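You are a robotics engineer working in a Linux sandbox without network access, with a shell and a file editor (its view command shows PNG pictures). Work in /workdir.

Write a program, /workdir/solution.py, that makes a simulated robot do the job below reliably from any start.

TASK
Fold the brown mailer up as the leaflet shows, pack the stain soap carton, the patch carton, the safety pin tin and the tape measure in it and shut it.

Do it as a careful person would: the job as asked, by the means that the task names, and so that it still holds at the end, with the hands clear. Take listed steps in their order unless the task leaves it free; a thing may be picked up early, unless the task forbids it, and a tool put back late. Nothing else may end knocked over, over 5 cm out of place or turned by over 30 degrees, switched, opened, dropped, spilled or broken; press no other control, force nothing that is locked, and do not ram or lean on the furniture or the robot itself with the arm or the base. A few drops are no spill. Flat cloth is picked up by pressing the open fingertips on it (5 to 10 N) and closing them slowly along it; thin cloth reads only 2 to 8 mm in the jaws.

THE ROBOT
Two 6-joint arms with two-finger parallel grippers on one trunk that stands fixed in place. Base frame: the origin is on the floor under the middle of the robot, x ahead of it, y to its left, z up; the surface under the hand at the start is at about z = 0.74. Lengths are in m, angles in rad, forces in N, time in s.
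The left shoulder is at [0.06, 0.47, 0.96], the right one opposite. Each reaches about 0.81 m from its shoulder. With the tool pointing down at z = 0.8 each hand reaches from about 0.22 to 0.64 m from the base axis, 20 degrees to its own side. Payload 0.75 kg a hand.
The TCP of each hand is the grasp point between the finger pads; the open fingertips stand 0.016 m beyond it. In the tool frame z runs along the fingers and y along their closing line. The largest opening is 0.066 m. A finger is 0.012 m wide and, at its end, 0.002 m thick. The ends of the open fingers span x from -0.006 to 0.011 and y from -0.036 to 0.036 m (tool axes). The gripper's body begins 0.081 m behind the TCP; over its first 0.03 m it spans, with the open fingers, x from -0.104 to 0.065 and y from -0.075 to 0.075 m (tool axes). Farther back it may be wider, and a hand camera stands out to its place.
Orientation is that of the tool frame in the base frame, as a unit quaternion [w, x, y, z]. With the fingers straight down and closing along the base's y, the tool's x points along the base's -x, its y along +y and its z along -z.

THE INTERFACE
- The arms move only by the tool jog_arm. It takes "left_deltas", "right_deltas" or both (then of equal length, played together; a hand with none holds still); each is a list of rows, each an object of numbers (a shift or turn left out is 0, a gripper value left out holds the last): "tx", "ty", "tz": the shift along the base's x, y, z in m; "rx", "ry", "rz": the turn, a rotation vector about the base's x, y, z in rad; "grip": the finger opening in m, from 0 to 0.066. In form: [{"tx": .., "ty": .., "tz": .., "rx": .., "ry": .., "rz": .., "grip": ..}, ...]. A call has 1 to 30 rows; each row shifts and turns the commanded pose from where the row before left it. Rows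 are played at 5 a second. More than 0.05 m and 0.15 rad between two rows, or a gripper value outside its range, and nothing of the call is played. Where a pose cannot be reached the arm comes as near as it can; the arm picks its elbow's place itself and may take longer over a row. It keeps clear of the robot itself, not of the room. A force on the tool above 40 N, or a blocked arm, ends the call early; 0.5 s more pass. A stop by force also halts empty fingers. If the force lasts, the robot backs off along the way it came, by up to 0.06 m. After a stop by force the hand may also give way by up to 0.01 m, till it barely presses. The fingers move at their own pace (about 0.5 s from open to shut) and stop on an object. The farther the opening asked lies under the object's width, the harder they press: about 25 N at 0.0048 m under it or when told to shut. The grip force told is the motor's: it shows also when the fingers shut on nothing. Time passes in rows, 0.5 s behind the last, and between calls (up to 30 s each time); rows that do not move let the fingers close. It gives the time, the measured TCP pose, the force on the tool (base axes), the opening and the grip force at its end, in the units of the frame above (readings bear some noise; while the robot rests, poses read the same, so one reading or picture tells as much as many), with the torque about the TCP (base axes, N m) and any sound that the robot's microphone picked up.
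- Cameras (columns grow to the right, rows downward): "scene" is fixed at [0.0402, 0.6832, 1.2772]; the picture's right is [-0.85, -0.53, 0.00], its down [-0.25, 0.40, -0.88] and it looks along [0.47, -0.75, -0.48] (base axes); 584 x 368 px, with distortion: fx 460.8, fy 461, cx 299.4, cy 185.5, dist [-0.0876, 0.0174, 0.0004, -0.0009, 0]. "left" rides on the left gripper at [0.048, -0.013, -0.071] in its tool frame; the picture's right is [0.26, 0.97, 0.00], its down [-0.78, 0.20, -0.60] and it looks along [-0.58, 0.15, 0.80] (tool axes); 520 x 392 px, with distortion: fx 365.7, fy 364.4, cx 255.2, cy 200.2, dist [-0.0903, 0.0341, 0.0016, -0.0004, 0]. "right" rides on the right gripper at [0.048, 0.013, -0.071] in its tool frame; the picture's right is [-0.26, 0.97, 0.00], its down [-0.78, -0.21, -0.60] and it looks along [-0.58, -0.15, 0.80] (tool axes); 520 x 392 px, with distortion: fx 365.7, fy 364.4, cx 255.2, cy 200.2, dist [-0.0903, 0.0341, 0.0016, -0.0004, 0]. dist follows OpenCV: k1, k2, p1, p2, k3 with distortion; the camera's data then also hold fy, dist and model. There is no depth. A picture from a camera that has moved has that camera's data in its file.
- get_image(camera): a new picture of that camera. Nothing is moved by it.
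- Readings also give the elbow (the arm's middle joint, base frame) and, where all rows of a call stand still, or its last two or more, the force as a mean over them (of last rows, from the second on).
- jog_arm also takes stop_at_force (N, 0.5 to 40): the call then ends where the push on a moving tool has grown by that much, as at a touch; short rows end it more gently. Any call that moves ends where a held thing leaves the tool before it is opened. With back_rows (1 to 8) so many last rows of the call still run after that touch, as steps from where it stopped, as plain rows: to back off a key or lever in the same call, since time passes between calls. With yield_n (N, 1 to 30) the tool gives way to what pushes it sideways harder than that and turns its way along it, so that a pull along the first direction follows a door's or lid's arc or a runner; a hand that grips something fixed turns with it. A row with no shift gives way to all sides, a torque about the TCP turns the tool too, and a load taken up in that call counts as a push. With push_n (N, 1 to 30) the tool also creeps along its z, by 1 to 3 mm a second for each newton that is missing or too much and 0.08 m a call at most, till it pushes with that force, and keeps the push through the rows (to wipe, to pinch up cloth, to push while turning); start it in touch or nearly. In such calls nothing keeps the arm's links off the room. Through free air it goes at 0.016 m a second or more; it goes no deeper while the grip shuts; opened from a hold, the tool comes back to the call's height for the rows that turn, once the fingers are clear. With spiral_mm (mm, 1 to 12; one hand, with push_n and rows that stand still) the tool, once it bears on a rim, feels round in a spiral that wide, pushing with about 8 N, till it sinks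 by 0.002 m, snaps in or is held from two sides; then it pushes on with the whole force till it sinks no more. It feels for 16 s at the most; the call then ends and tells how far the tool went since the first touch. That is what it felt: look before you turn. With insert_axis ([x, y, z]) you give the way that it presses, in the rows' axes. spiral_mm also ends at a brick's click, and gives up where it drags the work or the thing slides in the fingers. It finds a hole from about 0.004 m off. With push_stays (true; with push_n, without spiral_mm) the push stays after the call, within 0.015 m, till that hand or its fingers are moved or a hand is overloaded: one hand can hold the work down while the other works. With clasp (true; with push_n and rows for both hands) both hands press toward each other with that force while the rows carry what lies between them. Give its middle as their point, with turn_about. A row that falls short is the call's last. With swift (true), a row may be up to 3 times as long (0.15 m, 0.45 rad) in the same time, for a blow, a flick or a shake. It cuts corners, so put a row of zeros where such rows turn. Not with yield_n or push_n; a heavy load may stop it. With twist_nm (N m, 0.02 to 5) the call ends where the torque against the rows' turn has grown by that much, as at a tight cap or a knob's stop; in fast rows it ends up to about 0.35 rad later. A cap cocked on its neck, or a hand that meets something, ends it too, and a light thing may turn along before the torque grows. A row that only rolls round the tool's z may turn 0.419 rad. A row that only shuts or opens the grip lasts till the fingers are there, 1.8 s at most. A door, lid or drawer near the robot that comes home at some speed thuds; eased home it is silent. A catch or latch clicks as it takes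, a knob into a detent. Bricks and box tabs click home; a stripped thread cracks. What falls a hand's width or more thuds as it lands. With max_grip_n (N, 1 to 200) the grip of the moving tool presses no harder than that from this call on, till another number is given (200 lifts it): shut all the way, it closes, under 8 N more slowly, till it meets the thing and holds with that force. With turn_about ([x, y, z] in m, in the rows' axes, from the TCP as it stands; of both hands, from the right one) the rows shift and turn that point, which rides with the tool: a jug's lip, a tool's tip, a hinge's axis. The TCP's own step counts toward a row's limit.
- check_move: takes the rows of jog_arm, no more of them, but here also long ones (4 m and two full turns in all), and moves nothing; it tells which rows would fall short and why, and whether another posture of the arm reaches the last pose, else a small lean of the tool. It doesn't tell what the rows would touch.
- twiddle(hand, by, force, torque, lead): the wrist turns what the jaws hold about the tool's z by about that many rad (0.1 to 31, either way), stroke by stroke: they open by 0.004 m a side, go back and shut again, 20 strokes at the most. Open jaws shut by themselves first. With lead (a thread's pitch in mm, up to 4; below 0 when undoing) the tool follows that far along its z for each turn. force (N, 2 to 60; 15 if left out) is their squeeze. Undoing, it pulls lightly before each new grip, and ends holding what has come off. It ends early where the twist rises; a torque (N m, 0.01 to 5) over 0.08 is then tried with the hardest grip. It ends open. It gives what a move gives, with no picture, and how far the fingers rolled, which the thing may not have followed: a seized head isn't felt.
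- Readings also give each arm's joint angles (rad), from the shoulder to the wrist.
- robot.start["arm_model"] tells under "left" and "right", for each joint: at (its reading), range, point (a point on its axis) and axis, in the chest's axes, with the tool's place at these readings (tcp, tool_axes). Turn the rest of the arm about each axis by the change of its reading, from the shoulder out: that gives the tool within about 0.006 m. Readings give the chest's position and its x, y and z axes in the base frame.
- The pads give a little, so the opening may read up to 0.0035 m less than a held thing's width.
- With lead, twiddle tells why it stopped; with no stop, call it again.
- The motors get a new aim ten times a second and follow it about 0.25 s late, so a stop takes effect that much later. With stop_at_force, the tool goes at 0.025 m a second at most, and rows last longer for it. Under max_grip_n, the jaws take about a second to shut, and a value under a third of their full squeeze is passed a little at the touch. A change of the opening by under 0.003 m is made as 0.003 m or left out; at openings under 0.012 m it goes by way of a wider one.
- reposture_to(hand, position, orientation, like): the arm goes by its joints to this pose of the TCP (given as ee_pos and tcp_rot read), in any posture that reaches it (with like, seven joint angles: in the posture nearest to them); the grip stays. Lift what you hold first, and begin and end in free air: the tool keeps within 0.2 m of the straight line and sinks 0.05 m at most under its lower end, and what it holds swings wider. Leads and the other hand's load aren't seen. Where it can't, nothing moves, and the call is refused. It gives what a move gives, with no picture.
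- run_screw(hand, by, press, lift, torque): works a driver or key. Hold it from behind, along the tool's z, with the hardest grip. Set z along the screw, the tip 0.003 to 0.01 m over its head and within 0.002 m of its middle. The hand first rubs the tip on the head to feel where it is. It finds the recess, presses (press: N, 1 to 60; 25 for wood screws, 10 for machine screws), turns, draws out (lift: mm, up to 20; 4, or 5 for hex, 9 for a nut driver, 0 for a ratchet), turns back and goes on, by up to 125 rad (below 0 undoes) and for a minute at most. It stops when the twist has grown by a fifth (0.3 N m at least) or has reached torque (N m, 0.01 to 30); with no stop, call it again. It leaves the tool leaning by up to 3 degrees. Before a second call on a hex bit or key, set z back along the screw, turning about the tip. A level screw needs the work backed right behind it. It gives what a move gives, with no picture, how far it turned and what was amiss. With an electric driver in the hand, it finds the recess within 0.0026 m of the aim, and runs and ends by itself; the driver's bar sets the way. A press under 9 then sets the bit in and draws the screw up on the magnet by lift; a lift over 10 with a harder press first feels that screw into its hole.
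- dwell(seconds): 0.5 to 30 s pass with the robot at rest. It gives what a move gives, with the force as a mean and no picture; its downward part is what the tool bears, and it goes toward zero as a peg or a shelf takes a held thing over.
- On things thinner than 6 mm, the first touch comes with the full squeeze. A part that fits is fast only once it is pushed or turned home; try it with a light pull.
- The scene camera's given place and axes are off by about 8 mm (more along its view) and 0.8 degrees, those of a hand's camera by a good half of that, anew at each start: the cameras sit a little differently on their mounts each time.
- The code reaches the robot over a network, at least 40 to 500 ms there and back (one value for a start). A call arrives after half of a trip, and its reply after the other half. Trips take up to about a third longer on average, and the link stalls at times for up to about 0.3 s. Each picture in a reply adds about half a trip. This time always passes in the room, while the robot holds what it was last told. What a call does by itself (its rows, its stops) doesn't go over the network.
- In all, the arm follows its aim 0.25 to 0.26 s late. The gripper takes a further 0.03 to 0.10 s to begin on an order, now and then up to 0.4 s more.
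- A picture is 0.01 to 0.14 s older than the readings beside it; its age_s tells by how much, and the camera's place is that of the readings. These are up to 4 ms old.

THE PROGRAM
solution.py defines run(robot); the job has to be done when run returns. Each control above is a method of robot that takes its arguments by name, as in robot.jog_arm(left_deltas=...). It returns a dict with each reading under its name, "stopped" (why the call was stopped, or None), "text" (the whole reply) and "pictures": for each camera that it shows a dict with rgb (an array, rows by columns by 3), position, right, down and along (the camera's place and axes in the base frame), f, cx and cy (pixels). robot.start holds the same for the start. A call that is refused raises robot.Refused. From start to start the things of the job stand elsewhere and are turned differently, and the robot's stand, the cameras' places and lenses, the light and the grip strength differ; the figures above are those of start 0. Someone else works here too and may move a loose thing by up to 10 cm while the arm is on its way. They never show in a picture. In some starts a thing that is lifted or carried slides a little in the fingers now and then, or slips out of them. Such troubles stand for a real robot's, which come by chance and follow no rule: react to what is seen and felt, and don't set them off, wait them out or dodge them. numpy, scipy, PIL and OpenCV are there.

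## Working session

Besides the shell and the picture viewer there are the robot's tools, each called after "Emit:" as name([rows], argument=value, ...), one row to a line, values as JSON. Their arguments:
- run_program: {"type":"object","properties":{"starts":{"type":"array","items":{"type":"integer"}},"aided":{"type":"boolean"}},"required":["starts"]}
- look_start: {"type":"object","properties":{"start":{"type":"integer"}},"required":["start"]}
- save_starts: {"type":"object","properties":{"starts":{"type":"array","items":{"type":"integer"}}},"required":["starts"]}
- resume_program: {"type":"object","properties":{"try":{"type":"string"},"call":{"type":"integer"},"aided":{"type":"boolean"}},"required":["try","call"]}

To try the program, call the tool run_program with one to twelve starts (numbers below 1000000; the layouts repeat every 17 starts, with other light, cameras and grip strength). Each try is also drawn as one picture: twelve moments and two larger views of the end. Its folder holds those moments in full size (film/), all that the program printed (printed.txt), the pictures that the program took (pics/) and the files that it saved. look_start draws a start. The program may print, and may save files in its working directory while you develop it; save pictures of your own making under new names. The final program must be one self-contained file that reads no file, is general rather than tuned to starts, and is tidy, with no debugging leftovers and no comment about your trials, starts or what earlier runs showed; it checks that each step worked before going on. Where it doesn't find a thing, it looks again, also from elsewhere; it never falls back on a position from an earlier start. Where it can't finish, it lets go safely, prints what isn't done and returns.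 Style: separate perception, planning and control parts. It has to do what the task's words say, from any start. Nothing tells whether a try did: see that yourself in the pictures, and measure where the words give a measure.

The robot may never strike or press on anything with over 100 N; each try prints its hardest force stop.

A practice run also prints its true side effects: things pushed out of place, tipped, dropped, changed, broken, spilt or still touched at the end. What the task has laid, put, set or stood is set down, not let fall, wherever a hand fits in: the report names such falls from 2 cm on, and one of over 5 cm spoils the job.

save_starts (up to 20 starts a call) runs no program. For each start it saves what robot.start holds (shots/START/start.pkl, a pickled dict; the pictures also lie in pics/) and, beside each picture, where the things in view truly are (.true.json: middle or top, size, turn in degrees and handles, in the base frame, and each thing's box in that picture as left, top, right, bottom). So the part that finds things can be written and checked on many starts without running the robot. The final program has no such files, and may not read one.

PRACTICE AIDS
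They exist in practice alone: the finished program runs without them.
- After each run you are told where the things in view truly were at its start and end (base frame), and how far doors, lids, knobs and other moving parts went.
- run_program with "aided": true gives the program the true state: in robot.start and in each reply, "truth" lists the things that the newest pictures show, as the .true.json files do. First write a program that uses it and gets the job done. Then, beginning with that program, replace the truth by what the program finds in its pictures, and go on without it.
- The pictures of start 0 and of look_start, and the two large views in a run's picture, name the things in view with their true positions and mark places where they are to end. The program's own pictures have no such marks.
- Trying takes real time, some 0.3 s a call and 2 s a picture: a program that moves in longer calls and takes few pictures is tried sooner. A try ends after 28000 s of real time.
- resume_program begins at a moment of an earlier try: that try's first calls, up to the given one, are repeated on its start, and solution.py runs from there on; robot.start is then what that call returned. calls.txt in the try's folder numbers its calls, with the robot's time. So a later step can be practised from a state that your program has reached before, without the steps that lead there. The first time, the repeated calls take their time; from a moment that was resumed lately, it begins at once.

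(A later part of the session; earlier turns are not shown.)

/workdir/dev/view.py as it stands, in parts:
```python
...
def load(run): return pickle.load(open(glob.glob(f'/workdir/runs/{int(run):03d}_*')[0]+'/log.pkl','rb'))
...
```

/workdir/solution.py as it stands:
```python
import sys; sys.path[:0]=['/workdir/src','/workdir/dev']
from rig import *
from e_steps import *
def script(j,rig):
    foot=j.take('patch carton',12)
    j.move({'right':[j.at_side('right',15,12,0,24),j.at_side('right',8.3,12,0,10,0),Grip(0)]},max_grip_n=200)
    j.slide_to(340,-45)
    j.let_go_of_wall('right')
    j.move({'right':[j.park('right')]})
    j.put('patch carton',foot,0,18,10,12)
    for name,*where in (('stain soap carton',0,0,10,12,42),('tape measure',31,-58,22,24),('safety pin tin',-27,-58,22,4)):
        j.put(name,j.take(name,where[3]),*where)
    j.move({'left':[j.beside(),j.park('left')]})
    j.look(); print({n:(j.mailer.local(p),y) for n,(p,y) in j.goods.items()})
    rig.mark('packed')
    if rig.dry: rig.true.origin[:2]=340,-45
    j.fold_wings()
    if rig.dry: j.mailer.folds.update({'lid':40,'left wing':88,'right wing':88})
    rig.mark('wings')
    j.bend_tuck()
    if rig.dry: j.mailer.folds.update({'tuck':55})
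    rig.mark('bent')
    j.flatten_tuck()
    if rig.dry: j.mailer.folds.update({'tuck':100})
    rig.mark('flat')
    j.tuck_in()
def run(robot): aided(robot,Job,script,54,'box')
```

```bash
cd /workdir && cat src/d_skills.py
```

```text
from c_control import *

OPEN = 66.0


class Skills:
    """Moves of the hands that are told in the mailer's frame."""

    def __init__(self, robot):
        self.robot, self.hands = robot, Hands(robot)
        self.mailer, self.holds = None, {}

    def move(self, aims, **options):
        return self.hands.move(aims, **options)

    def tool(self, lean, toward, closing=None):
        """Tool axes that point down, leaning toward a heading in the mailer's frame."""
        yaw = self.mailer.yaw
        closing = toward + 90 if closing is None else closing
        return tool_axes(sin(lean) * heading(yaw + toward) - cos(lean) * UP, heading(yaw + closing))

    def lean_to_reach(self, hand, place, toward, least):
        """The smallest lean with which the arm is not stretched out at the place."""
        for lean in range(least, 60):
            wrist = place - 216 * self.tool(lean, toward)[:, 2]
            if np.linalg.norm(wrist - self.hands[hand].chain.shoulder) < 578:
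                break
        return lean

    def rise(self, hand, height, grip=None):
        """The aim straight above the hand, with its fingertips at a height over the table."""
        place, axes = self.hands[hand].pose(self.hands[hand].goal)
        place = place + axes @ fingertip()
        return Aim(np.r_[place[:2], max(place[2], TABLE + height)], axes, fingertip(), grip)

    def over(self, hand, u, v, w):
        return Aim(self.mailer.at(u, v, w), self.tool(0, 0), fingertip(), by_joints=True)

    def park(self, hand):
        s = SIDE[hand]
        return Aim(self.mailer.at(-20, 400 * s, 170), self.tool(0, -40 * s), fingertip(), by_joints=True)

    # ----- holding the mailer down

    def hold_way(self, hand, u, v, toward, lean=0, opening=50, over=60, closing=None, w=CARD):
        """The way to a spot just over the place where two fingertips are to hold the mailer down."""
        place = self.mailer.at(u, v, w)
        axes = self.tool(self.lean_to_reach(hand, place, toward, lean), toward, closing)
        self.holds[hand] = place, axes
        return [Aim(place - over / -axes[2, 2] * axes[:, 2], axes, fingertip(), opening, by_joints=True),
                Aim(place + 14 * UP, axes, fingertip(), pace=30)]

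    def pressing(self, hand, force=15, push=np.zeros(3), pace=8):
        place, axes = self.holds[hand]
        return Aim(place, axes, fingertip(), push=push - force * UP, pace=pace)

    def press_way(self, hand, force=18):
        return [self.pressing(hand, 0), self.pressing(hand, force)]

    def unhold_way(self, hand, height=60):
        place, axes = self.holds.pop(hand)
        return [Aim(place + 10 * UP, axes, fingertip(), pace=10), Aim(place - height / -axes[2, 2] * axes[:, 2], axes, fingertip())]

    def drag(self, x, y, yaw, force=10):
        """Slides the mailer to a new place under the holding hands."""
        start, self.mailer, ways = self.mailer, Mailer(x, y, yaw, self.mailer.folds), {}
        for hand, (place, axes) in self.holds.items():
            self.holds[hand] = self.mailer.at(*start.local(place)), self.mailer.axes @ start.axes.T @ axes
        longest = max(np.linalg.norm(self.holds[hand][0] - self.hands[hand].where(fingertip())) for hand in self.holds)
        for hand in self.holds:
            shift = self.holds[hand][0] - self.hands[hand].where(fingertip())
            pull = 0.55 * force * shift / max(np.linalg.norm(shift), 5)
            ways[hand] = [self.pressing(hand, force, pull, max(15 * np.linalg.norm(shift) / longest, 0.1)), self.pressing(hand, force)]
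        self.move(ways)

    # ----- getting a flat flap off the table

    def pry(self, hand, panel, edge, outward, depth, finger, angle=45, gap=7, force=14, squeeze=8):
        """One fingertip (the heel) presses at a flat flap's crease, the other (the toe) squeezes its edge, and
        the hand tilts. The crease keeps the flap off the table afterwards."""
        arm, out = self.hands[hand], heading(self.mailer.yaw + outward)
        span = min(depth + 1, OPEN - gap)
        wide, heel = span + gap, self.mailer.on(panel, *edge, CARD) - span * out

        def axes(tilt):
            return turn(cross(out, UP) * tilt * DEG) @ tool_axes(-UP, finger * out)

        def aim(tilt, opening, grip=None, up=0, force=0, **how):
            return Aim(heel + up * UP, axes(tilt), fingertip(opening, -finger), grip, -force * UP, **how)

        self.move({hand: [aim(1, wide, wide, 75, by_joints=True), aim(1, wide, up=10, pace=30), aim(1, wide, pace=6),
                          aim(1, wide, force=force)]}, max_grip_n=squeeze)
        heel = arm.where(fingertip(wide, -finger))
        self.move({hand: [Aim(heel + wide * out - CARD * UP, axes(-6), fingertip(wide, finger), push=-force * UP, twist=0.06, leaning=True)]})
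        step = heel[2] - arm.where(fingertip(wide, finger))[2]
        level = 0.4 - step / wide / DEG
        print(f"   heel {heel[2] - TABLE:.1f} step {step:.1f}")
        self.move({hand: [aim(level, wide, force=force, twist=0.04, leaning=True), aim(level, wide, force=force, leaning=True),
                          aim(level, span - 3, span - 16, force=force, leaning=True)]}, wait=0.8)
        caught = arm.opening
        print("   tips", self.mailer.local(arm.where(fingertip(caught, -finger))), self.mailer.local(arm.where(fingertip(caught, finger))))
        heel = arm.where(fingertip(caught, -finger))
        self.move({hand: [aim(2, caught, force=force, twist=0.04, leaning=True), aim(angle, caught, force=force, twist=0.11)]}, wait=0.2)
        held = arm.opening > caught - 3.5
        self.move({hand: [aim(0.6 * angle, caught, force=3), aim(0.6 * angle, wide, wide, 1), Grip(wide),
                          aim(0.6 * angle, wide, up=8), aim(0.6 * angle, wide, up=60)]}, free=[hand])
        self.mailer.folds[panel] = 0.55 * (angle - 9.5) * held
        return held
```

```bash
cd /workdir && cat src/e_steps.py
```

```text
from d_skills import *


GOODS = {"patch carton": (80, 46, 17), "stain soap carton": (72, 44, 19), "safety pin tin": (50, 50, 18), "tape measure": (54, 50, 17)}


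class Job(Skills):
    lane = -200

    def wing_pinch(self, back, wing, away=0, grip=None, tilt=0, lid=None, **how):
        """The right hand's aim with the right wing between its fingers, for given folds of the back wall and
        the wing, and with the base tilted about the front crease."""
        state = self.mailer.but({"back": back, "lid": min(back, 8) if lid is None else lid, "right wing": wing})
        axes, pivot, swing = state.frames()["right wing"][0], state.at(-WALL_U, 0), turn(state.along(0, -tilt * DEG))
        place = pivot + swing @ (state.on("right wing", 210, -129 - away) - pivot)
        return Aim(place, swing @ tool_axes(axes[:, 1], -axes[:, 2]), fingertip(), grip, **how)

    def raise_lid(self):
        self.pry("right", "right wing", (210, -147), -90, 55, -1)
        self.look()
        self.move({"left": self.hold_way("left", -10, 60, -70) + self.press_way("left"),
                   "right": [self.rise("right", 110), self.wing_pinch(0, 42, 45, 56, by_joints=True), self.wing_pinch(0, 42, 16)]}, free=["right"])
        self.move({"right": [self.wing_pinch(0, 42, pace=10), Grip(0)]}, max_grip_n=200)
        self.move({"right": [self.wing_pinch(*folds) for folds in ((10, 36), (25, 28), (40, 20), (60, 10), (82, 0))]}, pace=30, wait=1)
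        self.move({"right": [self.wing_pinch(62, 5), self.wing_pinch(40, 10, lid=3)]}, pace=30)
        self.move({"left": self.unhold_way("left")}, free=["left"])
        self.mailer = Mailer(388, self.lane, 0, self.mailer.folds | {"back": 40, "lid": 3, "right wing": 10})
        self.move({"right": [self.wing_pinch(40, 10, lid=3)]}, pace=20)
        self.look()

    def crease_front_wall(self):
        self.move({"left": self.hold_way("left", -105, 40, -90, opening=20) + self.press_way("left")})
        self.move({"right": [self.wing_pinch(42, 10 - tilt / 5, tilt=tilt, lid=5) for tilt in (10, 20, 30, 40, 52)]}, pace=30, wait=1)
        self.move({"right": [self.wing_pinch(40, 10 - tilt / 5, tilt=tilt, lid=3) for tilt in (40, 26)]}, pace=30)
        self.move({"left": self.unhold_way("left", 90)}, free=["left"])
        self.move({"right": [self.wing_pinch(38, 10 - tilt / 5, tilt=tilt, lid=2) for tilt in (13, 0)]}, pace=30)
        self.mailer.folds["front"] = 20
        self.look()

    def overfold_back_wall(self):
        self.move({"left": self.hold_way("left", 0, 158, -90, 38, OPEN, 90) + self.press_way("left")})
        self.move({"right": [self.wing_pinch(back, 10 - (back - 40) / 4.5) for back in np.linspace(50, 150, 8)]}, pace=30)
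        self.move({"right": []}, wait=4)
        self.look()
        self.move({"right": [self.wing_pinch(back, -8, lid=(back - 90) / 8) for back in (135, 120, 105, 90)]
                   + [Grip(40), self.wing_pinch(90, -8, 60, lid=0)]}, pace=30, free=["right"])
        self.mailer.folds.update({"back": 87, "lid": 0, "right wing": 0})
        self.look()

    def pry_side_walls(self):
        self.move({"left": self.unhold_way("left", 80) + [self.park("left")], "right": [self.over("right", -35, -200, 100)]}, free=HANDS)
        self.pry("right", "right inner", (-36, -234.2), -90, 61, -1)
        self.move({"right": [self.over("right", -45, -100, 100), self.over("right", -45, 100, 100)]})
        self.pry("right", "left inner", (-36, 234.2), 90, 61, 1)
        self.look()

    def overfold_front_wall(self):
        def aim(fold, reach, lean, opening, forward=0, up=0, **how):
            axes = self.tool(lean, 0, 0)
            edge = self.mailer.but({"front": fold}).on("front", -WALL_U - reach, -28, 0)
            return Aim(edge + self.mailer.along(forward, 0, up), axes, fingertip(opening, -1), opening, **how)

        def on_edge(fold, forward, **how):
            return aim(fold, WALL_HEIGHT, 10, 58, forward + 2.5, -15, **how)
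        start = self.mailer.folds["front"]
        self.move({"right": [self.over("right", -60, -28, 90), aim(start, WALL_HEIGHT, 10, 58, -10, 50, by_joints=True), on_edge(start, -9)]}, free=["right"])
        self.move({"left": self.hold_way("left", 37, 80, -66, 34, 26, 70) + self.press_way("left")})
        push = self.mailer.along(3, 0, 0)
        self.move({"right": [on_edge(fold, 1, pace=10, push=push) for fold in (start, 35, 50)] + [on_edge(70, 1, push=push)]
                   + [aim(fold, 50, 10, opening, push=push) for fold, opening in ((90, 58), (110, 58), (142, 40))]}, pace=16, wait=2)
        self.look()
        self.move({"right": [aim(120, 56, 10, 40), aim(100, 62, 10, 40, up=10), aim(90, 62, 10, 40, -10, 35)]}, pace=20, free=["right"])
        self.mailer.folds["front"] = 76
        self.look()

    def fold_ears(self, hand):
        s = SIDE[hand]
        self.move({hand: [Aim(self.mailer.at(-30, s * 230, 110), self.tool(40, -s * 90), fingertip(), by_joints=True)]})
        for wall, end in (("back", 1), ("front", -1)):
            ear = f"{hand} {wall} ear"

            def aim(fold, off=0, up=0, force=0, reach=42, **how):
                axes, origin = self.mailer.but({ear: fold}).frames()[ear]
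                place = origin + axes @ (end * (WALL_U + 36), s * (EAR_V + reach), -2 - off)
                slew = np.interp(fold, (0, 100, 160), (-6, -6, 16))
                return Aim(place + up * UP, self.tool(55, -s * (90 - end * slew)), fingertip(), 0, force * axes[:, 2], **how)
            self.move({hand: [aim(0, 18).drawn_back(90), aim(0, 18)]}, free=[hand])
            self.move({hand: [aim(fold, force=1.5) for fold in (0, 20, 40, 60, 75)]}, pace=15)
            self.look()
            self.move({hand: [aim(fold, force=1.5) for fold in (90, 110, 125, 140, 155)]}, pace=15, wait=0.6)
            self.move({hand: [aim(125, 4), aim(95, 8), aim(90, 30, 20), aim(90, 75, 70)]}, pace=30, free=[hand])
            self.mailer.folds[ear] = 82
            self.look()

    def square_walls(self):
        """The left fingers lie across the top edges of the left ears, press and close, which draws both walls upright."""
        def aim(opening, w, force=0, **how):
            return Aim(self.mailer.at(0, EAR_V - 16, w), self.tool(68, -90), (8, 0, 16), opening, -force * UP, **how)
        self.move({"left": [aim(OPEN, 85).drawn_back(70), aim(OPEN, 85), aim(OPEN, 74, pace=15)]}, free=["left"])
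        self.move({"left": [aim(OPEN, 64, 0, pace=6), aim(OPEN, 63, 5)]}, max_grip_n=200)
        self.move({"left": [aim(opening, np.interp(opening, (4, 30, OPEN), (46, 54, 63)), 7) for opening in np.linspace(60, 4, 9)] + [aim(4, 46, 12)]})
        self.holds["left"] = self.mailer.at(0, EAR_V - 16, 46), self.tool(68, -90)
        self.mailer.folds.update(front=90, back=90)
        self.look()

    def at_side(self, hand, inward, w, lean=0, opening=0, grip=None, finger=1, **how):
        """An aim at the hand's side wall: the inner (1) or outer (-1) finger's tip, inward of that wall's crease."""
        s = SIDE[hand]
        axes = turn(self.mailer.along(0, -15 * DEG)) @ self.tool(lean, -s * 90, 90)
        return Aim(self.mailer.at(-32, s * (OUTER_V - inward), w), axes, fingertip(opening, -s * finger), opening if grip is None else grip, **how)

    def on_inner_wall(self, hand, top, inner, reach, lean, spread, force=0, finger=1):
        """A fingertip on the inner wall. The outer finger pushes with the hand opened by spread; where the inner
        finger pushes, the outer one stays outside the wall by spread."""
        swing = top + inner
        inward = 6.8 * sin(top) + reach * sin(swing) - 2 * cos(swing)
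        w = 64.5 + 6.8 * cos(top) + reach * cos(swing) + 2 * sin(swing)
        push = self.mailer.along(0, -SIDE[hand] * force * cos(swing), -force * sin(swing))
        opening = min((inward + 2 + spread) / cos(lean), OPEN) if finger == 1 else spread
        return self.at_side(hand, inward, w, lean, opening, finger=finger, push=push)

    def under_side_wall(self, hand, fold, lean, force):
        push = self.mailer.along(0, -SIDE[hand] * force * sin(fold), force * cos(fold))
        return self.at_side(hand, -57 * cos(fold) - 2 * sin(fold), 1.5 + 57 * sin(fold) - 2 * cos(fold), lean, OPEN, finger=-1, push=push)

    def raise_side_wall(self, hand):
        """The outer finger's pad gets under the flap's edge, lifts it, and goes on in under the outer wall."""
        def aim(inward, w, lean, **how):
            return self.at_side(hand, inward, w, lean, OPEN, finger=-1, **how)

        _, v, w = self.mailer.local(self.mailer.on(f"{hand} inner", -32, SIDE[hand] * 234.2, 0))
        edge = OUTER_V - abs(v)
        touch = edge + 0.72 * (w - 3)
        self.move({hand: [aim(edge - 8, 3, 36).drawn_back(70), aim(edge - 8, 3, 36)]}, free=[hand])
        self.move({hand: [aim(touch + 2, 3, 36, pace=10), aim(touch + 10, 14, 39), aim(touch + 22, 20, 43), aim(-80, 14, 46), aim(-62, 8, 48)]
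                   + [self.under_side_wall(hand, *stage) for stage in ((10, 48, 2), (20, 48, 4), (35, 48, 4), (50, 50, 3), (70, 50, 3), (88, 52, 3))]},
                  pace=14, max_grip_n=200)
        self.look()

    def roll_side_wall(self, hand):
        def aim(*where, **how):
            return self.at_side(hand, *where, **how)

        past_the_edge = (0, 15, 8, 56, OPEN, 2), (5, 25, 14, 60, OPEN, 3), (10, 28, 14, 65, OPEN, 3)
        top_strip = (0, 25, 14, 44, 16, 1.5), (12, 27, 14, 42, 14, 4), (25, 28, 14, 39, 12, 4), (45, 30, 14, 35, 8, 4), (65, 32, 14, 28, 5, 4), (85, 35, 15, 20, 3, 4)
        self.move({hand: [self.on_inner_wall(hand, *stage, finger=-1) for stage in past_the_edge]}, pace=20)
        self.look()
        self.move({hand: [Grip(0), aim(-8, 106, 58), aim(-28, 88, 48), aim(-10, 85, 46)]}, pace=20)
        self.look()
        inner_wall = (85, 50, 25, 14, 2, 3), (85, 62, 36, 7, 2, 3), (85, 70, 46, 2, 2, 3)
        self.move({hand: [self.on_inner_wall(hand, *stage) for stage in top_strip]}, pace=20)
        self.move({hand: [self.on_inner_wall(hand, *stage) for stage in inner_wall] + [aim(30, 10, 0, 33, pace=6, push=-2 * UP)]}, pace=10, wait=0.2)
        self.look()
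        self.rig.mark(hand + " straddled")
        return self.latch_side_wall(hand)

    def latch_side_wall(self, hand):
        """A low pinch draws the inner wall's foot over the floor to its slots. Lighter fingers that slide down pull the tabs in."""
        def pinch(w, force=0, **how):
            return self.at_side(hand, 8.3, w, 0, 10, 0, push=-force * UP, **how)

        self.move({hand: [self.at_side(hand, opening - 1.5, w, -2, opening) for opening, w in ((27, 11), (22, 12), (17, 13), (13, 14))]
                   + [pinch(14), Grip(0)]}, max_grip_n=200)
        self.look()
        for attempt in range(3):
            heard = self.move({hand: [pinch(14), pinch(13, 16), pinch(7, 19, pace=3)]}, max_grip_n=8)
            heard += self.move({hand: [pinch(10)]})
            self.look()
            if "click" in heard:
                return True
            self.move({hand: [self.at_side(hand, 13, 10, 0, 16), self.at_side(hand, 13, 20, 0, 16, pace=6), pinch(20), Grip(0)]}, max_grip_n=200)
        return False

    def let_go_of_ears(self):
        place, axes = self.holds.pop("left")
        inward = self.mailer.along(0, -10)
        self.move({"left": [Aim(place + inward, axes, (8, 0, 16), push=-8 * UP, pace=5), Aim(place + inward + 12 * UP, axes, (8, 0, 16), pace=8),
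                            Aim(place + 50 * UP, axes, (8, 0, 16)).drawn_back(60, False)]}, free=["left"])
        self.look()

    def slide_to(self, x, y, others=lambda: {}):
        self.mailer = Mailer(x, y, 0, self.mailer.folds)
        self.move({"right": [self.at_side("right", 8.3, 12, 0, 10, 0)]} | others(), pace=20, max_grip_n=200)
        self.look()

    def let_go_of_wall(self, hand):
        self.move({hand: [Grip(24), self.at_side(hand, 15, 40, 0, 24), self.at_side(hand, 15, 100, 0, 24)]}, free=[hand])

    def beside(self):
        return Aim(self.mailer.at(-30, 215, 120), self.tool(0, 0, -90), fingertip(), by_joints=True)

    def take(self, name, lean):
        """Lifts one of the goods. Gives the middle of its underside in the tool's frame."""
        arm, (place, yaw) = self.hands["left"], self.goods[name]
        axes = turn(heading(yaw - 90) * lean * DEG) @ tool_axes(-UP, heading(yaw - 90))

        def aim(up, grip=None, **how):
            return Aim(place + up * UP, axes, fingertip(), grip, **how)
        self.move({"left": [self.rise("left", 100), self.beside(), aim(80, OPEN, by_joints=True), aim(30)]}, free=["left"])
        self.move({"left": [aim(6, pace=12), Grip(0)]}, max_grip_n=7)
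        tcp, held = arm.pose()
        self.move({"left": [aim(30, pace=15), aim(80), self.beside()]}, free=["left"])
        print("   held", name, arm.opening, (place - tcp) @ held)
        return (place - tcp) @ held

    def put(self, name, foot, u, v, tilt, lean, slide=0):
        """Sets the held thing down in the mailer, having slid it to the left at floor height."""
        width = GOODS[name][1]

        def aim(v, up, grip=None, **how):
            for slant in range(tilt, 40):
                axes = turn(self.mailer.along(-slant * DEG, 0)) @ turn(self.mailer.along(0, -lean * DEG)) @ self.tool(0, 0, -90)
                place = self.mailer.at(u, v + up * sin(slant) / 3, CARD + width / 2 * sin(slant) + up)
                if np.linalg.norm(place - 221 * axes[:, 2] - self.hands["left"].chain.shoulder) < 584:
                    break
            return Aim(place, axes, foot, grip, **how)
        self.move({"left": [aim(v - slide, 95, by_joints=True)]}, free=["left"])
        self.move({"left": [aim(v - slide, 25, pace=25), aim(v - slide, 4, pace=10), aim(v, 4, pace=12), aim(v, 1), Grip(width + 6), aim(v, 1)]})
        self.move({"left": [aim(v, 25, pace=15), aim(v, 95)]}, free=["left"])
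        self.look()

    def lid_at(self, lid, tuck=0):
        return self.mailer.but({"back": 90, "lid": lid, "tuck": tuck})

    def on_tuck(self, lid, tuck, grip, **how):
        axes, origin = self.lid_at(lid, tuck).frames()["tuck"]
        return Aim(origin + axes @ (TUCK_U + 29, -72, CARD / 2), axes @ tool_axes((-cos(76), sin(76), 0), -UP), fingertip(), grip, **how)

    def over_lid(self, lean):
        """The right tool's axes for work on the tuck: it closes along u and leans towards the lid's hinge."""
        return turn(self.mailer.along(0, -lean * DEG)) @ self.tool(18, 90, 180)

    def bend_tuck(self):
        """The right hand takes the tuck by its end, the left one holds the mailer down, and the tuck is turned over."""
        lid = self.mailer.folds["lid"]
        self.move({"right": self.off_wing("right") + [self.on_tuck(lid, 0, 44).drawn_back(60), self.on_tuck(lid, 0, 44).drawn_back(28, False)]}, free=["right"])
        self.look()
        self.move({"right": [self.on_tuck(lid, 0, 44, pace=15), Grip(0)]}, max_grip_n=200)
        self.move({"left": self.off_wing("left") + self.hold_way("left", -22, 98, -90, 36, OPEN, closing=180, w=68)}, free=["left"])
        self.move({"left": self.press_way("left", 20)})
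        self.look()
        self.move({"right": [self.on_tuck(*folds, 0) for folds in ((50, 5), (60, 15), (56, 40), (50, 65), (45, 85), (42, 97))]}, pace=15, wait=1.6)
        self.look()
        self.move({"right": [self.on_tuck(42, 75, 0), self.on_tuck(42, 56, 0), Grip(30), self.on_tuck(42, 56, 30).drawn_back(50, False)]}, free=["right"])
        self.look()

    def flatten_tuck(self):
        """With one finger behind the lid, the other pushes the tuck down and then squeezes it flat."""
        lid, tuck = self.mailer.folds["lid"] + self.mailer.folds["back"] - 90, self.mailer.folds["tuck"]

        def aim(tuck, opening, up=0, force=0, **how):
            axes, origin = self.lid_at(lid, tuck).frames()["tuck"]
            tool = self.over_lid(lid - 4)
            return Aim(origin + axes @ (TUCK_U + 40, -5, 0) - up * tool[:, 2], tool, fingertip(opening, 1), opening, force * tool[:, 2], **how)
        self.move({"right": [self.rise("right", 230), aim(tuck, 52, 50, by_joints=True), aim(tuck, 52, 8)]}, free=["right"])
        self.look()
        self.move({"right": [aim(fold, 52, force=3) for fold in (tuck, 75, 95, 115)] + [aim(135, 38, force=2)]}, pace=12)
        self.look()
        self.move({"right": [aim(155, 22), aim(172, 9), Grip(0)]}, pace=8, wait=4)
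        self.look()
        self.move({"right": [aim(150, 28), aim(120, 46), aim(100, 52, 4), aim(100, 52, 12)]}, pace=12, free=["right"])
        self.look()

    def on_wing(self, hand, lid, wing, grip, lean=22, **how):
        s = SIDE[hand]
        axes, origin = self.mailer.but({"back": np.interp(lid, (5, 20), (86, 90)), "lid": lid, f"{hand} wing": wing}).frames()[f"{hand} wing"]
        return Aim(origin + axes @ (LID_U + 92, s * (WING_V + 33), CARD / 2), axes @ tool_axes((-cos(lean), -s * sin(lean), 0), -s * UP), fingertip(), grip, **how)

    def fold_wings(self):
        lid = self.mailer.folds["lid"] + self.mailer.folds["back"] - 86
        self.move({hand: [self.rise(hand, 110), self.at_side(hand, -90, 240, 30, 40), self.on_wing(hand, lid, 0, 40).drawn_back(50), self.on_wing(hand, lid, 0, 40, pace=25)] for hand in HANDS}, free=HANDS)
        self.move({hand: [Grip(0)] + [self.on_wing(hand, 2, wing, 0) for wing in (15, 35, 55, 75, 96)] for hand in HANDS}, pace=20, twist=0.11, max_grip_n=200)
        self.look()
        self.move({hand: [self.on_wing(hand, lid, wing, 0, lean) for lid, wing, lean in ((12, 96, 22), (25, 94, 22), (44, 91, 18))] for hand in HANDS}, pace=15)
        self.look()

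    def off_wing(self, hand):
        s = SIDE[hand]
        return [Grip(14), self.on_wing(hand, 44, 91, 14, 18).drawn_back(50, False),
                Aim(self.mailer.at(-50, 160 * s, 180), self.tool(55, -s * 55), fingertip(), by_joints=True)]

    def round_tuck(self, lid, tuck, reach, off=0, force=0, **how):
        """The right hand wide open, with the rear fingertip on the lid and the front one on the tuck, reach from its crease."""
        frames = self.lid_at(lid, tuck).frames()
        touch = frames["tuck"][1] + frames["tuck"][0] @ (TUCK_U + reach, -5, 0)
        for lean in range(60, -30, -1):
            axes = self.over_lid(lean)
            if (touch - OPEN * axes[:, 1] - frames["lid"][1]) @ frames["lid"][0][:, 2] > -2:
                break
        print("   lean", lean)
        return Aim(touch - off * axes[:, 2], axes, fingertip(OPEN, 1), OPEN, -force * UP, **how)

    def tuck_in(self):
        lid, tuck = self.mailer.folds["lid"], self.mailer.folds["tuck"]
        self.move({"right": [self.round_tuck(lid, tuck, 44, 12)]}, free=["right"])
        self.look()
        self.move({"right": [self.round_tuck(lid + 1, tuck + 2, 44, force=1, pace=6)]})
        self.look()
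        self.move({"right": [self.round_tuck(*stage, force=2) for stage in ((50, 110, 45), (59, 114, 45))]}, pace=12, twist=0.08)
        self.look()
        self.move({"right": [self.round_tuck(*stage, force=2) for stage in ((65, 113, 40), (71, 107, 28), (77, 100, 17))]}, pace=10, twist=0.08)
        self.look()
        top = self.mailer.at(-40, -10, 66)
        self.move({"right": [self.round_tuck(77, 100, 17, 20), Aim(top + 34 * UP, self.over_lid(0), fingertip(), 20), Aim(top, self.over_lid(0), fingertip(), push=-5 * UP, pace=8),
                             Aim(top, self.over_lid(0), fingertip(), push=-14 * UP)]}, wait=1)
        self.look()
        self.move({"right": [Aim(top + 80 * UP, self.over_lid(0), fingertip())], "left": self.unhold_way("left")}, wait=1)
        self.look()
```

```bash
cd /workdir && cat dev/rig.py dev/view.py dev/dry.py
```

```text
import sys; sys.path[:0]=['/workdir/src','/workdir/dev']
from view import *
import copy,traceback
def errors0(start=0):
    X=pickle.load(open(f'/workdir/dev/X_{start}.pkl','rb'))
    return {h:np.r_[x['off'],x['bt']*1e3,x['br'],x['flex']] for h,x in X.items()}
class Dry:
    def __init__(s): s.start=pickle.load(open('/workdir/shots/0/start.pkl','rb')); s.time=0
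    def jog_arm(s,**k):
        s.time+=0.9+0.2*max(len(v) for n,v in k.items() if 'deltas' in n); r={'text':'','stopped':None,'time':s.time}
        for h,a in s.job.hands.arms.items():
            p,R=a.chain.pose(a.goal); q=a.goal; x,y,z,w=Rotation.from_matrix(R).as_quat(); g=[w_['grip'] for w_ in k.get(h+'_deltas',[]) if 'grip' in w_]
            r.update({h+'_ee_pos':p/1e3,h+'_tcp_rot':[w,x,y,z],h+'_joint angles':[q[0],q[1],0,*q[2:]],h+'_wrist_force':-a.push,h+'_opening':g[-1] if g else a.opening/1e3,h+'_grasp_force':0,h+'_moment':[0,0,0]})
        return r
    def get_image(s,camera): return {}
TRACE={h:[] for h in HANDS}
_rows_to=Arm.rows_to
def rows_to(a,place,axes,grip):
    r=_rows_to(a,place,axes,grip)
    if grip is not None: a.asked=grip
    TRACE[a.hand]+=[(*a.pose(a.goal),max(getattr(a,'asked',66),3))]*len(r); return r
Arm.rows_to=rows_to
def swept(m,job,k,transit):
    n=max(len(v) for q,v in k.items() if 'deltas' in q); worst={}; T={}
    for h in HANDS: T[h]=TRACE[h][:n]; del TRACE[h][:n]
    for i in range(n):
        poses={h:T[h][min(i,len(T[h])-1)] if T[h] else (*job.hands[h].pose(),job.hands[h].opening) for h in HANDS}
        for c,d in clearance(m,poses,4).items():
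            if ('fing' in c and d>-3 and c.split('~')[1] not in('beam','hand')) or (not transit and 'fing' in c and c.split('~')[1] not in('beam','hand')): continue
            if c not in worst or d<worst[c][0]: worst[c]=(d,i)
    return ' '.join(f'{c}:{d:.0f}@{i}' for c,(d,i) in worst.items())
class Rig:
    """logging proxy for the robot"""
    def __init__(s,robot):
        s.robot=robot; s.start=robot.start; s.Refused=getattr(robot,'Refused',Exception); s.log=[{}]; s.true=None; s.marks={}; s.dry=isinstance(robot,Dry); s.shown=None; s.quiet=False; s.pending=None; s.time=0; s.items={}
    def bind(s,job,run=None,mark=None,start=0):
        s.job=job; s.robot.job=job if s.dry else None
        if start is not None:
            for h,e in errors0(start).items(): job.hands[h].errors=e
        if run:
            s.log=load(run); s.marks=s.log[0]['marks']; n,state,s.true=s.marks[mark]; s.log=s.log[:n+1]
            for k,v in copy.deepcopy(state).items():
                if k=='arms':
                    for h,a in v.items(): job.hands[h].__dict__.update(a)
                elif k=='eyes': job.eyes.__dict__.update(v)
                else: setattr(job,k,v)
            s.shown=s.true
        s.take(s.start)
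    def take(s,r):
        if 'truth' in r:
            s.true=true_mailer(r['truth'],s.true)
            for t in r['truth']:
                if 'mailer' not in t['name']: s.items[t['name']]=t
    def mark(s,name):
        s.flush(); j=s.job; state={k:v for k,v in j.__dict__.items() if k not in('hands','robot','eyes','rig') and not callable(v)}; state['arms']={h:a.__dict__ for h,a in j.hands.arms.items()}
        if hasattr(j,'eyes'): state['eyes']={k:v for k,v in j.eyes.__dict__.items() if k not in('hands','robot') and not callable(v)}
        s.marks[name]=(len(s.log)-1,copy.deepcopy(state),s.true); print(f'== {name}: call {len(s.log)-1} t={s.time:.0f}',mstr(s.true) if s.true else '')
    def flush(s):
        if s.pending is None: return
        r,k,goals,where=s.pending; s.pending=None; m=s.job.mailer if s.dry or s.true is None else s.true; e=s.log[-1]; out=[]
        for h,a in s.job.hands.arms.items(): a.read(r)
        e.update(mailer=copy.deepcopy(m),poses={h:(*a.pose(),a.opening) for h,a in s.job.hands.arms.items()},time=r['time'],text=r['text'],cmd={h:(a.command,a.goal.copy(),a.q.copy()) for h,a in s.job.hands.arms.items()},items=dict(s.items))
        if m is None: return
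        for h,a in s.job.hands.arms.items():
            if h+'_deltas' in k or (h in s.job.holds and np.linalg.norm(a.pose()[0]-a.pose(goals[h])[0])>5):
                p,R=a.pose(); g=a.pose(goals[h])[0]; f=lambda v:','.join('%.0f'%x for x in v)
                out.append(f'{h[0].upper()} {f(m.local(p+R@fingertip()))}'+('' if s.dry else f' e{f((p-g)@m.axes)} F{f(a.force@m.axes)}')+f' o{a.opening:.0f}'+(f' g{a.squeeze:.0f}' if 1<a.squeeze<20 else ''))
        snd=[l for l in r['text'].split('\n') if 'sound' in l or 'click' in l]
        if not s.quiet or r['stopped']: print(len(s.log)-1,where,' | '.join(out),'|',mstr(m,old=s.shown),s.sweep,*snd,(r['stopped'] or '')[:90]); s.shown=copy.deepcopy(m)
    clear=False
    def jog_arm(s,**k):
        s.sweep=swept(s.job.mailer,s.job,k,True) if s.dry else ''
        s.flush(); r=s.last=s.robot.jog_arm(**k); s.log.append({}); s.take(r); s.time=r["time"]
        fr=[f.name for f in traceback.extract_stack() if f.name not in('move','jog_arm')][-1]
        s.pending=(r,k,{h:a.goal.copy() for h,a in s.job.hands.arms.items()},fr[:10]); s.flush(); return r
    def get_image(s,camera):
        r=s.robot.get_image(camera=camera); s.take(r); s.log.append(dict(s.log[-1],picture=r.get('pictures',{}).get(camera),camera=camera,q={h:a.q.copy() for h,a in s.job.hands.arms.items()},belief=copy.deepcopy(getattr(s.job,'mailer',None)))); return r
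    def save(s):
        s.flush(); s.log[0]={'marks':s.marks}; pickle.dump(s.log,open('/tmp/dry.pkl' if s.dry else 'log.pkl','wb'))
def aided(robot,Job,script,run=None,mark=None,clear=False):
    rig=Rig(robot); job=Job(rig); rig.clear=clear or rig.dry
    if rig.dry and not run: rig.true=Mailer(346.2,-150.9,-13.88)
    rig.bind(job,run,mark); job.rig=rig
    if not run: job.mailer=copy.deepcopy(rig.true)
    def look(*a,**k):
        if not rig.dry:
            for c in a or ('scene',): rig.get_image(c)
            job.mailer=copy.deepcopy(rig.true)
        goods()
    def goods():
        job.goods={n:(np.array(t['centre'])*1e3-UP*t['size'][2]*500,(t['yaw']+45)%90-45) for n,t in rig.items.items() if 'board' not in n and 'size' in t and 'centre' in t}
    if not rig.items and run: rig.items=dict(rig.log[-1]['items'])
    goods()
    job.look=look
    try: script(job,rig)
    except Exception: print(traceback.format_exc()[-900:])
    finally: rig.save()
import sys; sys.path[:0]=['/workdir/src','/workdir/dev']
from c_control import *
from scipy.spatial import ConvexHull
from scipy.optimize import least_squares
import pickle,glob,functools
np.set_printoptions(precision=1,suppress=True,linewidth=160)
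NAMES={'front wall':'front','back wall':'back','lid':'lid','tuck flap':'tuck'}
for s_ in HANDS:
    for a_,b_ in(('front ear','front ear'),('back ear','back ear'),('outer wall','outer'),('wall top','top'),('inner wall','inner'),('lid wing','wing')): NAMES[f'{s_} {a_}']=f'{s_} {b_}'
def short(n): return n[0].upper() if ' ' not in n else ''.join(w[0] for w in n.split())
CEN={n:np.r_[(p[3].min(0)+p[3].max(0))/2,1.5] for n,p in PANELS.items()}
def true_mailer(truth,old=None):
    folds=dict(old.folds) if old else {}; piv={}; x0=None; tilt=0
    for t in truth:
        if t['name']=='brown mailer': x0=np.array([t['centre'][0]*1e3,t['centre'][1]*1e3,t['yaw']+90]); tilt=t['tilt']
        elif t['name'][13:] in NAMES: n=NAMES[t['name'][13:]]; folds[n]=t['now']; piv[n]=(np.array(t['pivot'])*1e3,np.array(t['axis']),np.array(t['centre'])*1e3)
    wt=1
    if x0 is None:
        if not old: return None
        x0=np.r_[old.origin[:2],old.yaw]; wt=0.02
    miss=set()
    for n in piv:
        p=PANELS[n][0]
        while p!='base':
            if p not in piv: miss.add(p)
            p=PANELS[p][0]
    miss=sorted(miss); f0=np.array([folds.get(n,0) for n in miss])
    def make(x): return Mailer(*x[:3],folds|dict(zip(miss,x[3:])))
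    def fun(x):
        F=make(x).frames(); r=list((x[:3]-x0)*wt)+list((x[3:]-f0)*0.04)
        for n,(p,a,c) in piv.items():
            R,o=F[n]; d=p-o-R@PANELS[n][1]; ax=R@PANELS[n][2]
            r+=list(d-ax*(d@ax))+list(np.cross(ax,a)*50)+list(0.7*(c-o-R@CEN[n]))
        return np.array(r)
    m=make(least_squares(fun,np.r_[x0,f0],max_nfev=10).x); m.tilt=tilt; m.listed=set(piv)|set(miss); return m
def mstr(m,keys=None,old=None):
    s=''
    if old is None or np.abs(m.origin-old.origin).max()>0.9 or abs(m.yaw-old.yaw)>0.4: s='@%.0f,%.0f,%.1f '%(*m.origin[:2],m.yaw)
    if getattr(m,'tilt',0): s+=f'tilt{m.tilt} '
    return s+' '.join(f'{short(k)}={v:.0f}' for k,v in m.folds.items() if abs(v-(old.folds[k] if old else 0))>0.9)
def bx(x,y,z): return np.array([(a,b,c) for a in x for b in y for c in z],float)
@functools.lru_cache(200)
def parts(op):
    h=op/2; out={}
    for s in(-1,1): out['fing%+d'%s]=np.array([(x,s*(h+y),z) for z,xs,ys in((16,(-1.7,8),(0,2)),(-50,(-26,23),(5,29)),(-75,(-17,17),(4,31))) for x in xs for y in ys])
    out['rail']=bx((-17,17),(-75,75),(-78,-100)); out['body']=bx((-35,25),(-37,37),(-81,-155))
    out['d405']=bx((-104,-58),(-22,22),(-85,-130)); out['mount']=bx((-60,-30),(-22,22),(-110,-145))
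    out['cam']=bx((17,62),(-22,22),(-66,-86)); out['wrist']=bx((-25,25),(-30,30),(-155,-230))
    return {k:(v,ConvexHull(v).equations) for k,v in out.items()}
def poly_samples(P,step=5):
    e=[a+(b-a)*t for a,b in zip(P,np.roll(P,-1,0)) for t in np.linspace(0,1,max(2,int(np.linalg.norm(b-a)/2.5)))]
    g=np.stack(np.meshgrid(np.arange(P[:,0].min(),P[:,0].max(),step),np.arange(P[:,1].min(),P[:,1].max(),step)),-1).reshape(-1,2)
    g=[p for p in g if cv2.pointPolygonTest(P.astype('f4'),tuple(map(float,p)),False)>0]
    return np.c_[np.array(e+g),np.full(len(e)+len(g),1.5)]
SAMP={n:poly_samples(p[3]) for n,p in PANELS.items()}
BEAM=np.array([(x,y,z) for x,z in [(180,z) for z in range(790,834,6)]+[(x,833) for x in range(60,180,10)] for y in range(-600,600,6)],float)
def hullpts(V):
    H=ConvexHull(V); return np.array([V[a]+(V[b]-V[a])*t for s in H.simplices for a,b in zip(s,np.roll(s,1)) for t in np.linspace(0,1,6)])
@functools.lru_cache(200)
def gpts(op): return np.vstack([hullpts(v) for v,_ in parts(op).values()])
def clearance(m,poses,lim=6):
    F=m.frames(); W={short(n) if n!='base' else 'base':SAMP[n]@F[n][0].T+F[n][1] for n in PANELS}; out={}
    for h,(p,R,op) in poses.items():
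        T=dict(W,beam=BEAM); op=round(op)
        if h=='left' and 'right' in poses: p2,R2,o2=poses['right']; T['hand']=gpts(round(o2))@R2.T+p2
        for k,(V,E) in parts(op).items():
            z=(V@R.T+p)[:,2].min()-TABLE
            if z<lim and 'fing' not in k: out[f'{h[0]}.{k}~table']=z
        for n,P in T.items():
            Q=(P-p)@R; Q=Q[np.linalg.norm(Q-[0,0,-100],axis=1)<190]
            if len(Q):
                for k,(V,E) in parts(op).items():
                    d=(Q@E[:,:3].T+E[:,3]).max(1).min()-(1.5 if n in W else 0)
                    if d<(lim if n in W else 3*lim): out[f'{h[0]}.{k}~{n}']=d
    return out
def cstr(c): return ' '.join(f'{k}:{v:.0f}' for k,v in c.items())
def draw(m,poses,az,el,size=(440,380),scale=0.85,centre=None,items=()):
    fw=-np.array([cos(el)*cos(az),cos(el)*sin(az),sin(el)]); rt=unit(np.cross(fw,UP)) if el<89 else np.array([-sin(az),cos(az),0]); dn=np.cross(fw,rt); A=np.array([rt,dn,fw])
    c=m.at(0,0,70) if centre is None else centre; im=np.full((size[1],size[0],3),235,'u1'); zb=np.full(im.shape[:2],1e9,'f4'); yy,xx=np.mgrid[:size[1],:size[0]]
    def face(P,col,edge=True):
        q=(P-c)@A.T*scale+[size[0]/2,size[1]/2,0]; n=np.cross(q,np.roll(q,-1,0)).sum(0)
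        if abs(n[2])<1e-3: return
        mk=np.zeros(im.shape[:2],'u1'); pts=np.round(q[:,:2]*8).astype('i4'); cv2.fillPoly(mk,[pts],1,shift=3)
        if edge: cv2.polylines(mk,[pts],True,2,1,shift=3)
        i=np.nonzero(mk); z=np.clip(q[0,2]-(n[0]*(i[1]-q[0,0])+n[1]*(i[0]-q[0,1]))/n[2],q[:,2].min(),q[:,2].max()); k=z<zb[i]+0.3; i=(i[0][k],i[1][k]); zb[i]=z[k]
        sh=0.55+0.45*abs(unit(n)@unit([0.3,0.6,0.7])); im[i]=np.where((mk[i]==2)[:,None],np.array(col)*0.35,np.array(col)*sh)
    def solid(V,col):
        H=ConvexHull(V)
        for s in H.simplices: face(V[s],col,False)
    solid(bx((100,180),(-600,600),(790,833)),(150,150,150))
    for n,(R,o) in m.frames().items():
        for w,col in((0,(200,140,70)),(3,(240,200,130))): face(np.c_[PANELS[n][3],np.full(len(PANELS[n][3]),w)]@R.T+o,col)
    for V in items: solid(V,(90,200,90))
    for h,(p,R,op) in poses.items():
        for k,(V,E) in parts(round(op)).items(): solid(V@R.T+p,(np.array((90,120,230) if h=='left' else (230,90,90))*(1 if 'fing' in k else 0.8)))
    return im
def sheet(states,views=((180+20,25),(-90,8)),cols=4,out='/tmp/m.png',**k):
    T=[]
    for lab,m,poses in states:
        for az,el in views:
            im=draw(m,poses,az,el,**k); cv2.putText(im,lab[:60],(4,14),0,0.42,(0,0,0),1); T.append(im)
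    T+=[T[0]*0]*(-len(T)%cols); cv2.imwrite(out,np.vstack([np.hstack(T[i:i+cols]) for i in range(0,len(T),cols)])[...,::-1])
def load(run): return pickle.load(open(glob.glob(f'/workdir/runs/{int(run):03d}_*')[0]+'/log.pkl','rb'))
if __name__=='__main__':
    L=load(sys.argv[1]); calls=[int(a) for a in sys.argv[2].split(',')]; views=eval(sys.argv[3]) if len(sys.argv)>3 else((200,25),(-90,8))
    st=[(f'{i} '+mstr(L[i]['mailer']).split(' ',1)[1],L[i]['mailer'],L[i]['poses']) for i in calls]
    for i in calls: print(i,cstr(clearance(L[i]['mailer'],L[i]['poses'])))
    sheet(st,views,cols=3 if len(views) in(1,3) else 4,size=(400,340),scale=float(sys.argv[4]) if len(sys.argv)>4 else 0.8)
import sys; sys.path[:0]=['/workdir','/workdir/dev']
from rig import *
import solution
solution.run(Dry())
if len(sys.argv)>1:
    L=pickle.load(open('/tmp/dry.pkl','rb')); views=eval(sys.argv[2]) if len(sys.argv)>2 else((200,30),(-80,10))
    sheet([(f'{i}',L[i]['mailer'],L[i]['poses']) for i in map(int,sys.argv[1].split(','))],views,cols=4,size=(380,320),scale=0.7)
```

```bash
cd /workdir && python3 dev/dry.py 2>&1 | cut -c1-260
```

```text
120 take L 119,253,38 o66 | @356,-105,-0.0 F=87 ri=100  
121 take L 119,253,38 o66 |   
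122 take L 119,253,14 o0 |   
123 take L -30,215,120 o0 |   
   held patch carton 0.0 [ 2.  -0.  21.9]
124 script R -32,-100,12 o0 |  r.fing-1~ro:-3@3 
125 slide_to R -32,-100,12 o0 | @340,-45,0.0  r.fing+1~rfe:-11@2 r.fing+1~ro:-10@2 r.fing+1~rt:-11@2 r.fing+1~ri:-10@2 r.fing-1~ro:-3@3 
126 let_go_of_ R -32,-100,100 o24 |   
127 script R -20,-400,170 o24 |   
128 put L 0,25,108 o0 |   
129 put L 0,19,14 o52 |   
130 put L 0,25,108 o52 |   
131 take L 13,277,38 o66 |   
132 take L 13,277,14 o0 |   
133 take L -30,215,120 o0 |   
   held stain soap carton 0.0 [ 2.   0.  21.9]
134 put L 0,-35,108 o0 |  l.cam~T:2@4 
135 put L 0,1,14 o50 |   
136 put L 0,7,108 o50 |   
137 take L 137,277,38 o66 |   
138 take L 137,277,14 o0 |   
139 take L -30,215,120 o0 |   
   held tape measure 0.0 [ 0.8 -0.  21.5]
140 put L 31,-44,113 o0 |  l.cam~T:-3@3 
141 put L 31,-56,19 o56 |   
142 put L 31,-44,113 o56 |   
143 take L 13,193,38 o66 |  l.cam~T:-3@2 
144 take L 13,193,14 o0 |   
145 take L -30,215,120 o0 |   
   held safety pin tin 0.0 [ 2.8  0.  22. ]
146 put L -27,-44,113 o0 |   
147 put L -27,-56,19 o56 |   
148 put L -27,-44,113 o56 |   
149 script L -20,400,170 o56 |   
{'stain soap carton': (array([ 13. , 277. ,   7.5]), 0.0), 'patch carton': (array([135. , 193. ,   7.5]), 0.0), 'safety pin tin': (array([ 13., 193.,   8.]), 0.0), 'tape measure': (array([137. , 277. ,   7.5]), 0.0)}
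== packed: call 149 t=75 @355,-104,-0.1 F=89 B=89 L=4 lfe=90 lbe=90 lo=90 lt=81 li=59 rfe=90 rbe=90 ro=90 rt=80 ri=99 rw=-1
150 fold_wings L 65,125,156 o40 | R 65,-125,156 o40 |   
151 fold_wings L 41,89,157 o0 | R 41,-89,157 o0 |  l.fing-1~lw:-4@3 r.fing+1~rw:-3@3 r.fing-1~rw:-6@5 l.fing+1~lw:-6@6 
152 fold_wings L -21,91,108 o0 | R -21,-91,108 o0 |   
== wings: call 152 t=88 @340,-45,-0.1 F=89 B=89 L=4 lfe=90 lbe=90 lo=90 lt=81 li=59 rfe=90 rbe=90 ro=90 rt=80 ri=99 rw=-1
153 bend_tuck R -40,-99,191 o14 | L=40 lw=88 rw=88 l.fing+1~lw:-3@0 r.cam~beam:10@6 r.fing+1~beam:-7@11 r.fing-1~beam:-6@14 
154 bend_tuck R -40,-99,191 o44 |  l.fing+1~lw:-3@0 
155 bend_tuck R -36,-72,186 o0 |  l.fing+1~lw:-3@0 r.fing+1~T:-3@2 
156 bend_tuck L -22,98,82 o66 |  r.fing+1~T:-4@0 l.fing-1~T:-8@6 l.fing+1~T:-6@5 
157 bend_tuck L -22,98,82 o66 |  r.fing+1~T:-4@0 
158 bend_tuck L -22,98,68 o66 |  r.fing+1~T:-4@0 
159 bend_tuck R -40,-72,139 o0 |  r.cam~beam:11@8 r.wrist~beam:12@8 
160 bend_tuck R -61,-121,155 o30 |   
== bent: call 160 t=124 @340,-45,-0.1 F=89 B=89 L=4 lfe=90 lbe=90 lo=90 lt=81 li=59 rfe=90 rbe=90 ro=90 rt=80 ri=99 rw=-1
161 flatten_tu R -38,-7,185 o52 | T=55 r.fing-1~beam:5@18 
162 flatten_tu R -5,-5,137 o38 |  r.fing+1~T:-12@7 
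163 flatten_tu R 8,-5,133 o0 |  r.fing+1~T:-12@1 r.cam~T:3@2 
164 flatten_tu R -28,-9,160 o52 |  r.fing+1~T:-12@0 
== flat: call 164 t=142 @340,-45,-0.1 F=89 B=89 L=4 lfe=90 lbe=90 lo=90 lt=81 li=59 rfe=90 rbe=90 ro=90 rt=80 ri=99 rw=-1
   lean -5
165 tuck_in R -13,-9,140 o66 | T=100  
   lean -4
166 tuck_in R -14,-5,126 o66 |   
   lean 4
   lean 12
167 tuck_in R -20,-5,94 o66 |  r.fing-1~L:-8@3 r.fing+1~T:-4@0 r.cam~L:-4@2 r.cam~T:-6@3 r.cam~rw:3@3 
   lean 13
   lean 8
   lean 5
168 tuck_in R -30,-5,80 o66 |  r.fing-1~L:-11@3 r.cam~L:-1@3 r.cam~T:-11@3 r.cam~rw:-1@3 r.rail~L:-0@3 r.body~L:-0@3 r.rail~T:-0@3 r.body~T:-0@3 
   lean 5
169 tuck_in R -40,-10,66 o20 |  r.fing-1~L:-14@1 r.cam~L:-1@0 r.cam~T:-11@7 r.cam~rw:-5@7 r.fing-1~T:-14@1 r.rail~L:-12@6 r.body~L:-12@6 r.rail~T:-12@6 r.body~T:-12@7 
170 tuck_in L -22,142,128 o66 | R -40,-10,146 o20 |  r.fing-1~L:-14@0 r.cam~L:2@0 r.fing-1~T:-14@0 r.cam~T:-5@0 r.cam~rw:0@0 
```

```bash
cd /workdir && python3 dev/dry.py 152,153,157,159,161,163 >/dev/null 2>&1; python3 - <<'E'
import pickle,sys
sys.path[:0]=['/workdir/src','/workdir/dev']
from view import *
L=pickle.load(open('/tmp/dry.pkl','rb'))
for i in (150,152,153,155,157,159,160,161,163,165,168):
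    print(i,{h:np.round(L[i]['cmd'][h][1],2).tolist() for h in HANDS})
E
```

```text
150 {'left': [0.73, 0.42, 1.52, 0.36, 0.93, -1.04], 'right': [0.59, 0.23, 1.82, 0.39, 0.81, -1.21]}
152 {'left': [1.38, 0.61, 1.77, -1.27, 1.12, 2.25], 'right': [1.39, 0.43, 2.15, -1.42, 1.02, 2.51]}
153 {'left': [1.38, 0.61, 1.77, -1.27, 1.12, 2.25], 'right': [0.51, 0.17, 2.56, 2.14, 1.09, -0.35]}
155 {'left': [1.38, 0.61, 1.77, -1.27, 1.12, 2.25], 'right': [0.6, 0.23, 2.49, 2.23, 1.05, -0.37]}
157 {'left': [0.81, 0.42, 1.94, 1.04, 0.52, 1.53], 'right': [0.6, 0.23, 2.49, 2.23, 1.05, -0.37]}
159 {'left': [0.81, 0.45, 1.95, 1.1, 0.5, 1.46], 'right': [0.61, 0.73, 2.42, 2.36, 1.71, -2.41]}
160 {'left': [0.81, 0.45, 1.95, 1.1, 0.5, 1.46], 'right': [0.52, 0.53, 2.67, 2.34, 1.59, -1.74]}
161 {'left': [0.81, 0.45, 1.95, 1.1, 0.5, 1.46], 'right': [1.26, 0.18, 1.91, -0.75, 0.62, 0.09]}
163 {'left': [0.81, 0.45, 1.95, 1.1, 0.5, 1.46], 'right': [1.15, 0.32, 1.9, -0.85, 0.46, 0.15]}
165 {'left': [0.81, 0.45, 1.95, 1.1, 0.5, 1.46], 'right': [0.9, 0.41, 1.59, 0.33, 0.93, -0.82]}
168 {'left': [0.81, 0.45, 1.95, 1.1, 0.5, 1.46], 'right': [1.01, 0.43, 1.78, 0.17, 0.58, -0.7]}
```

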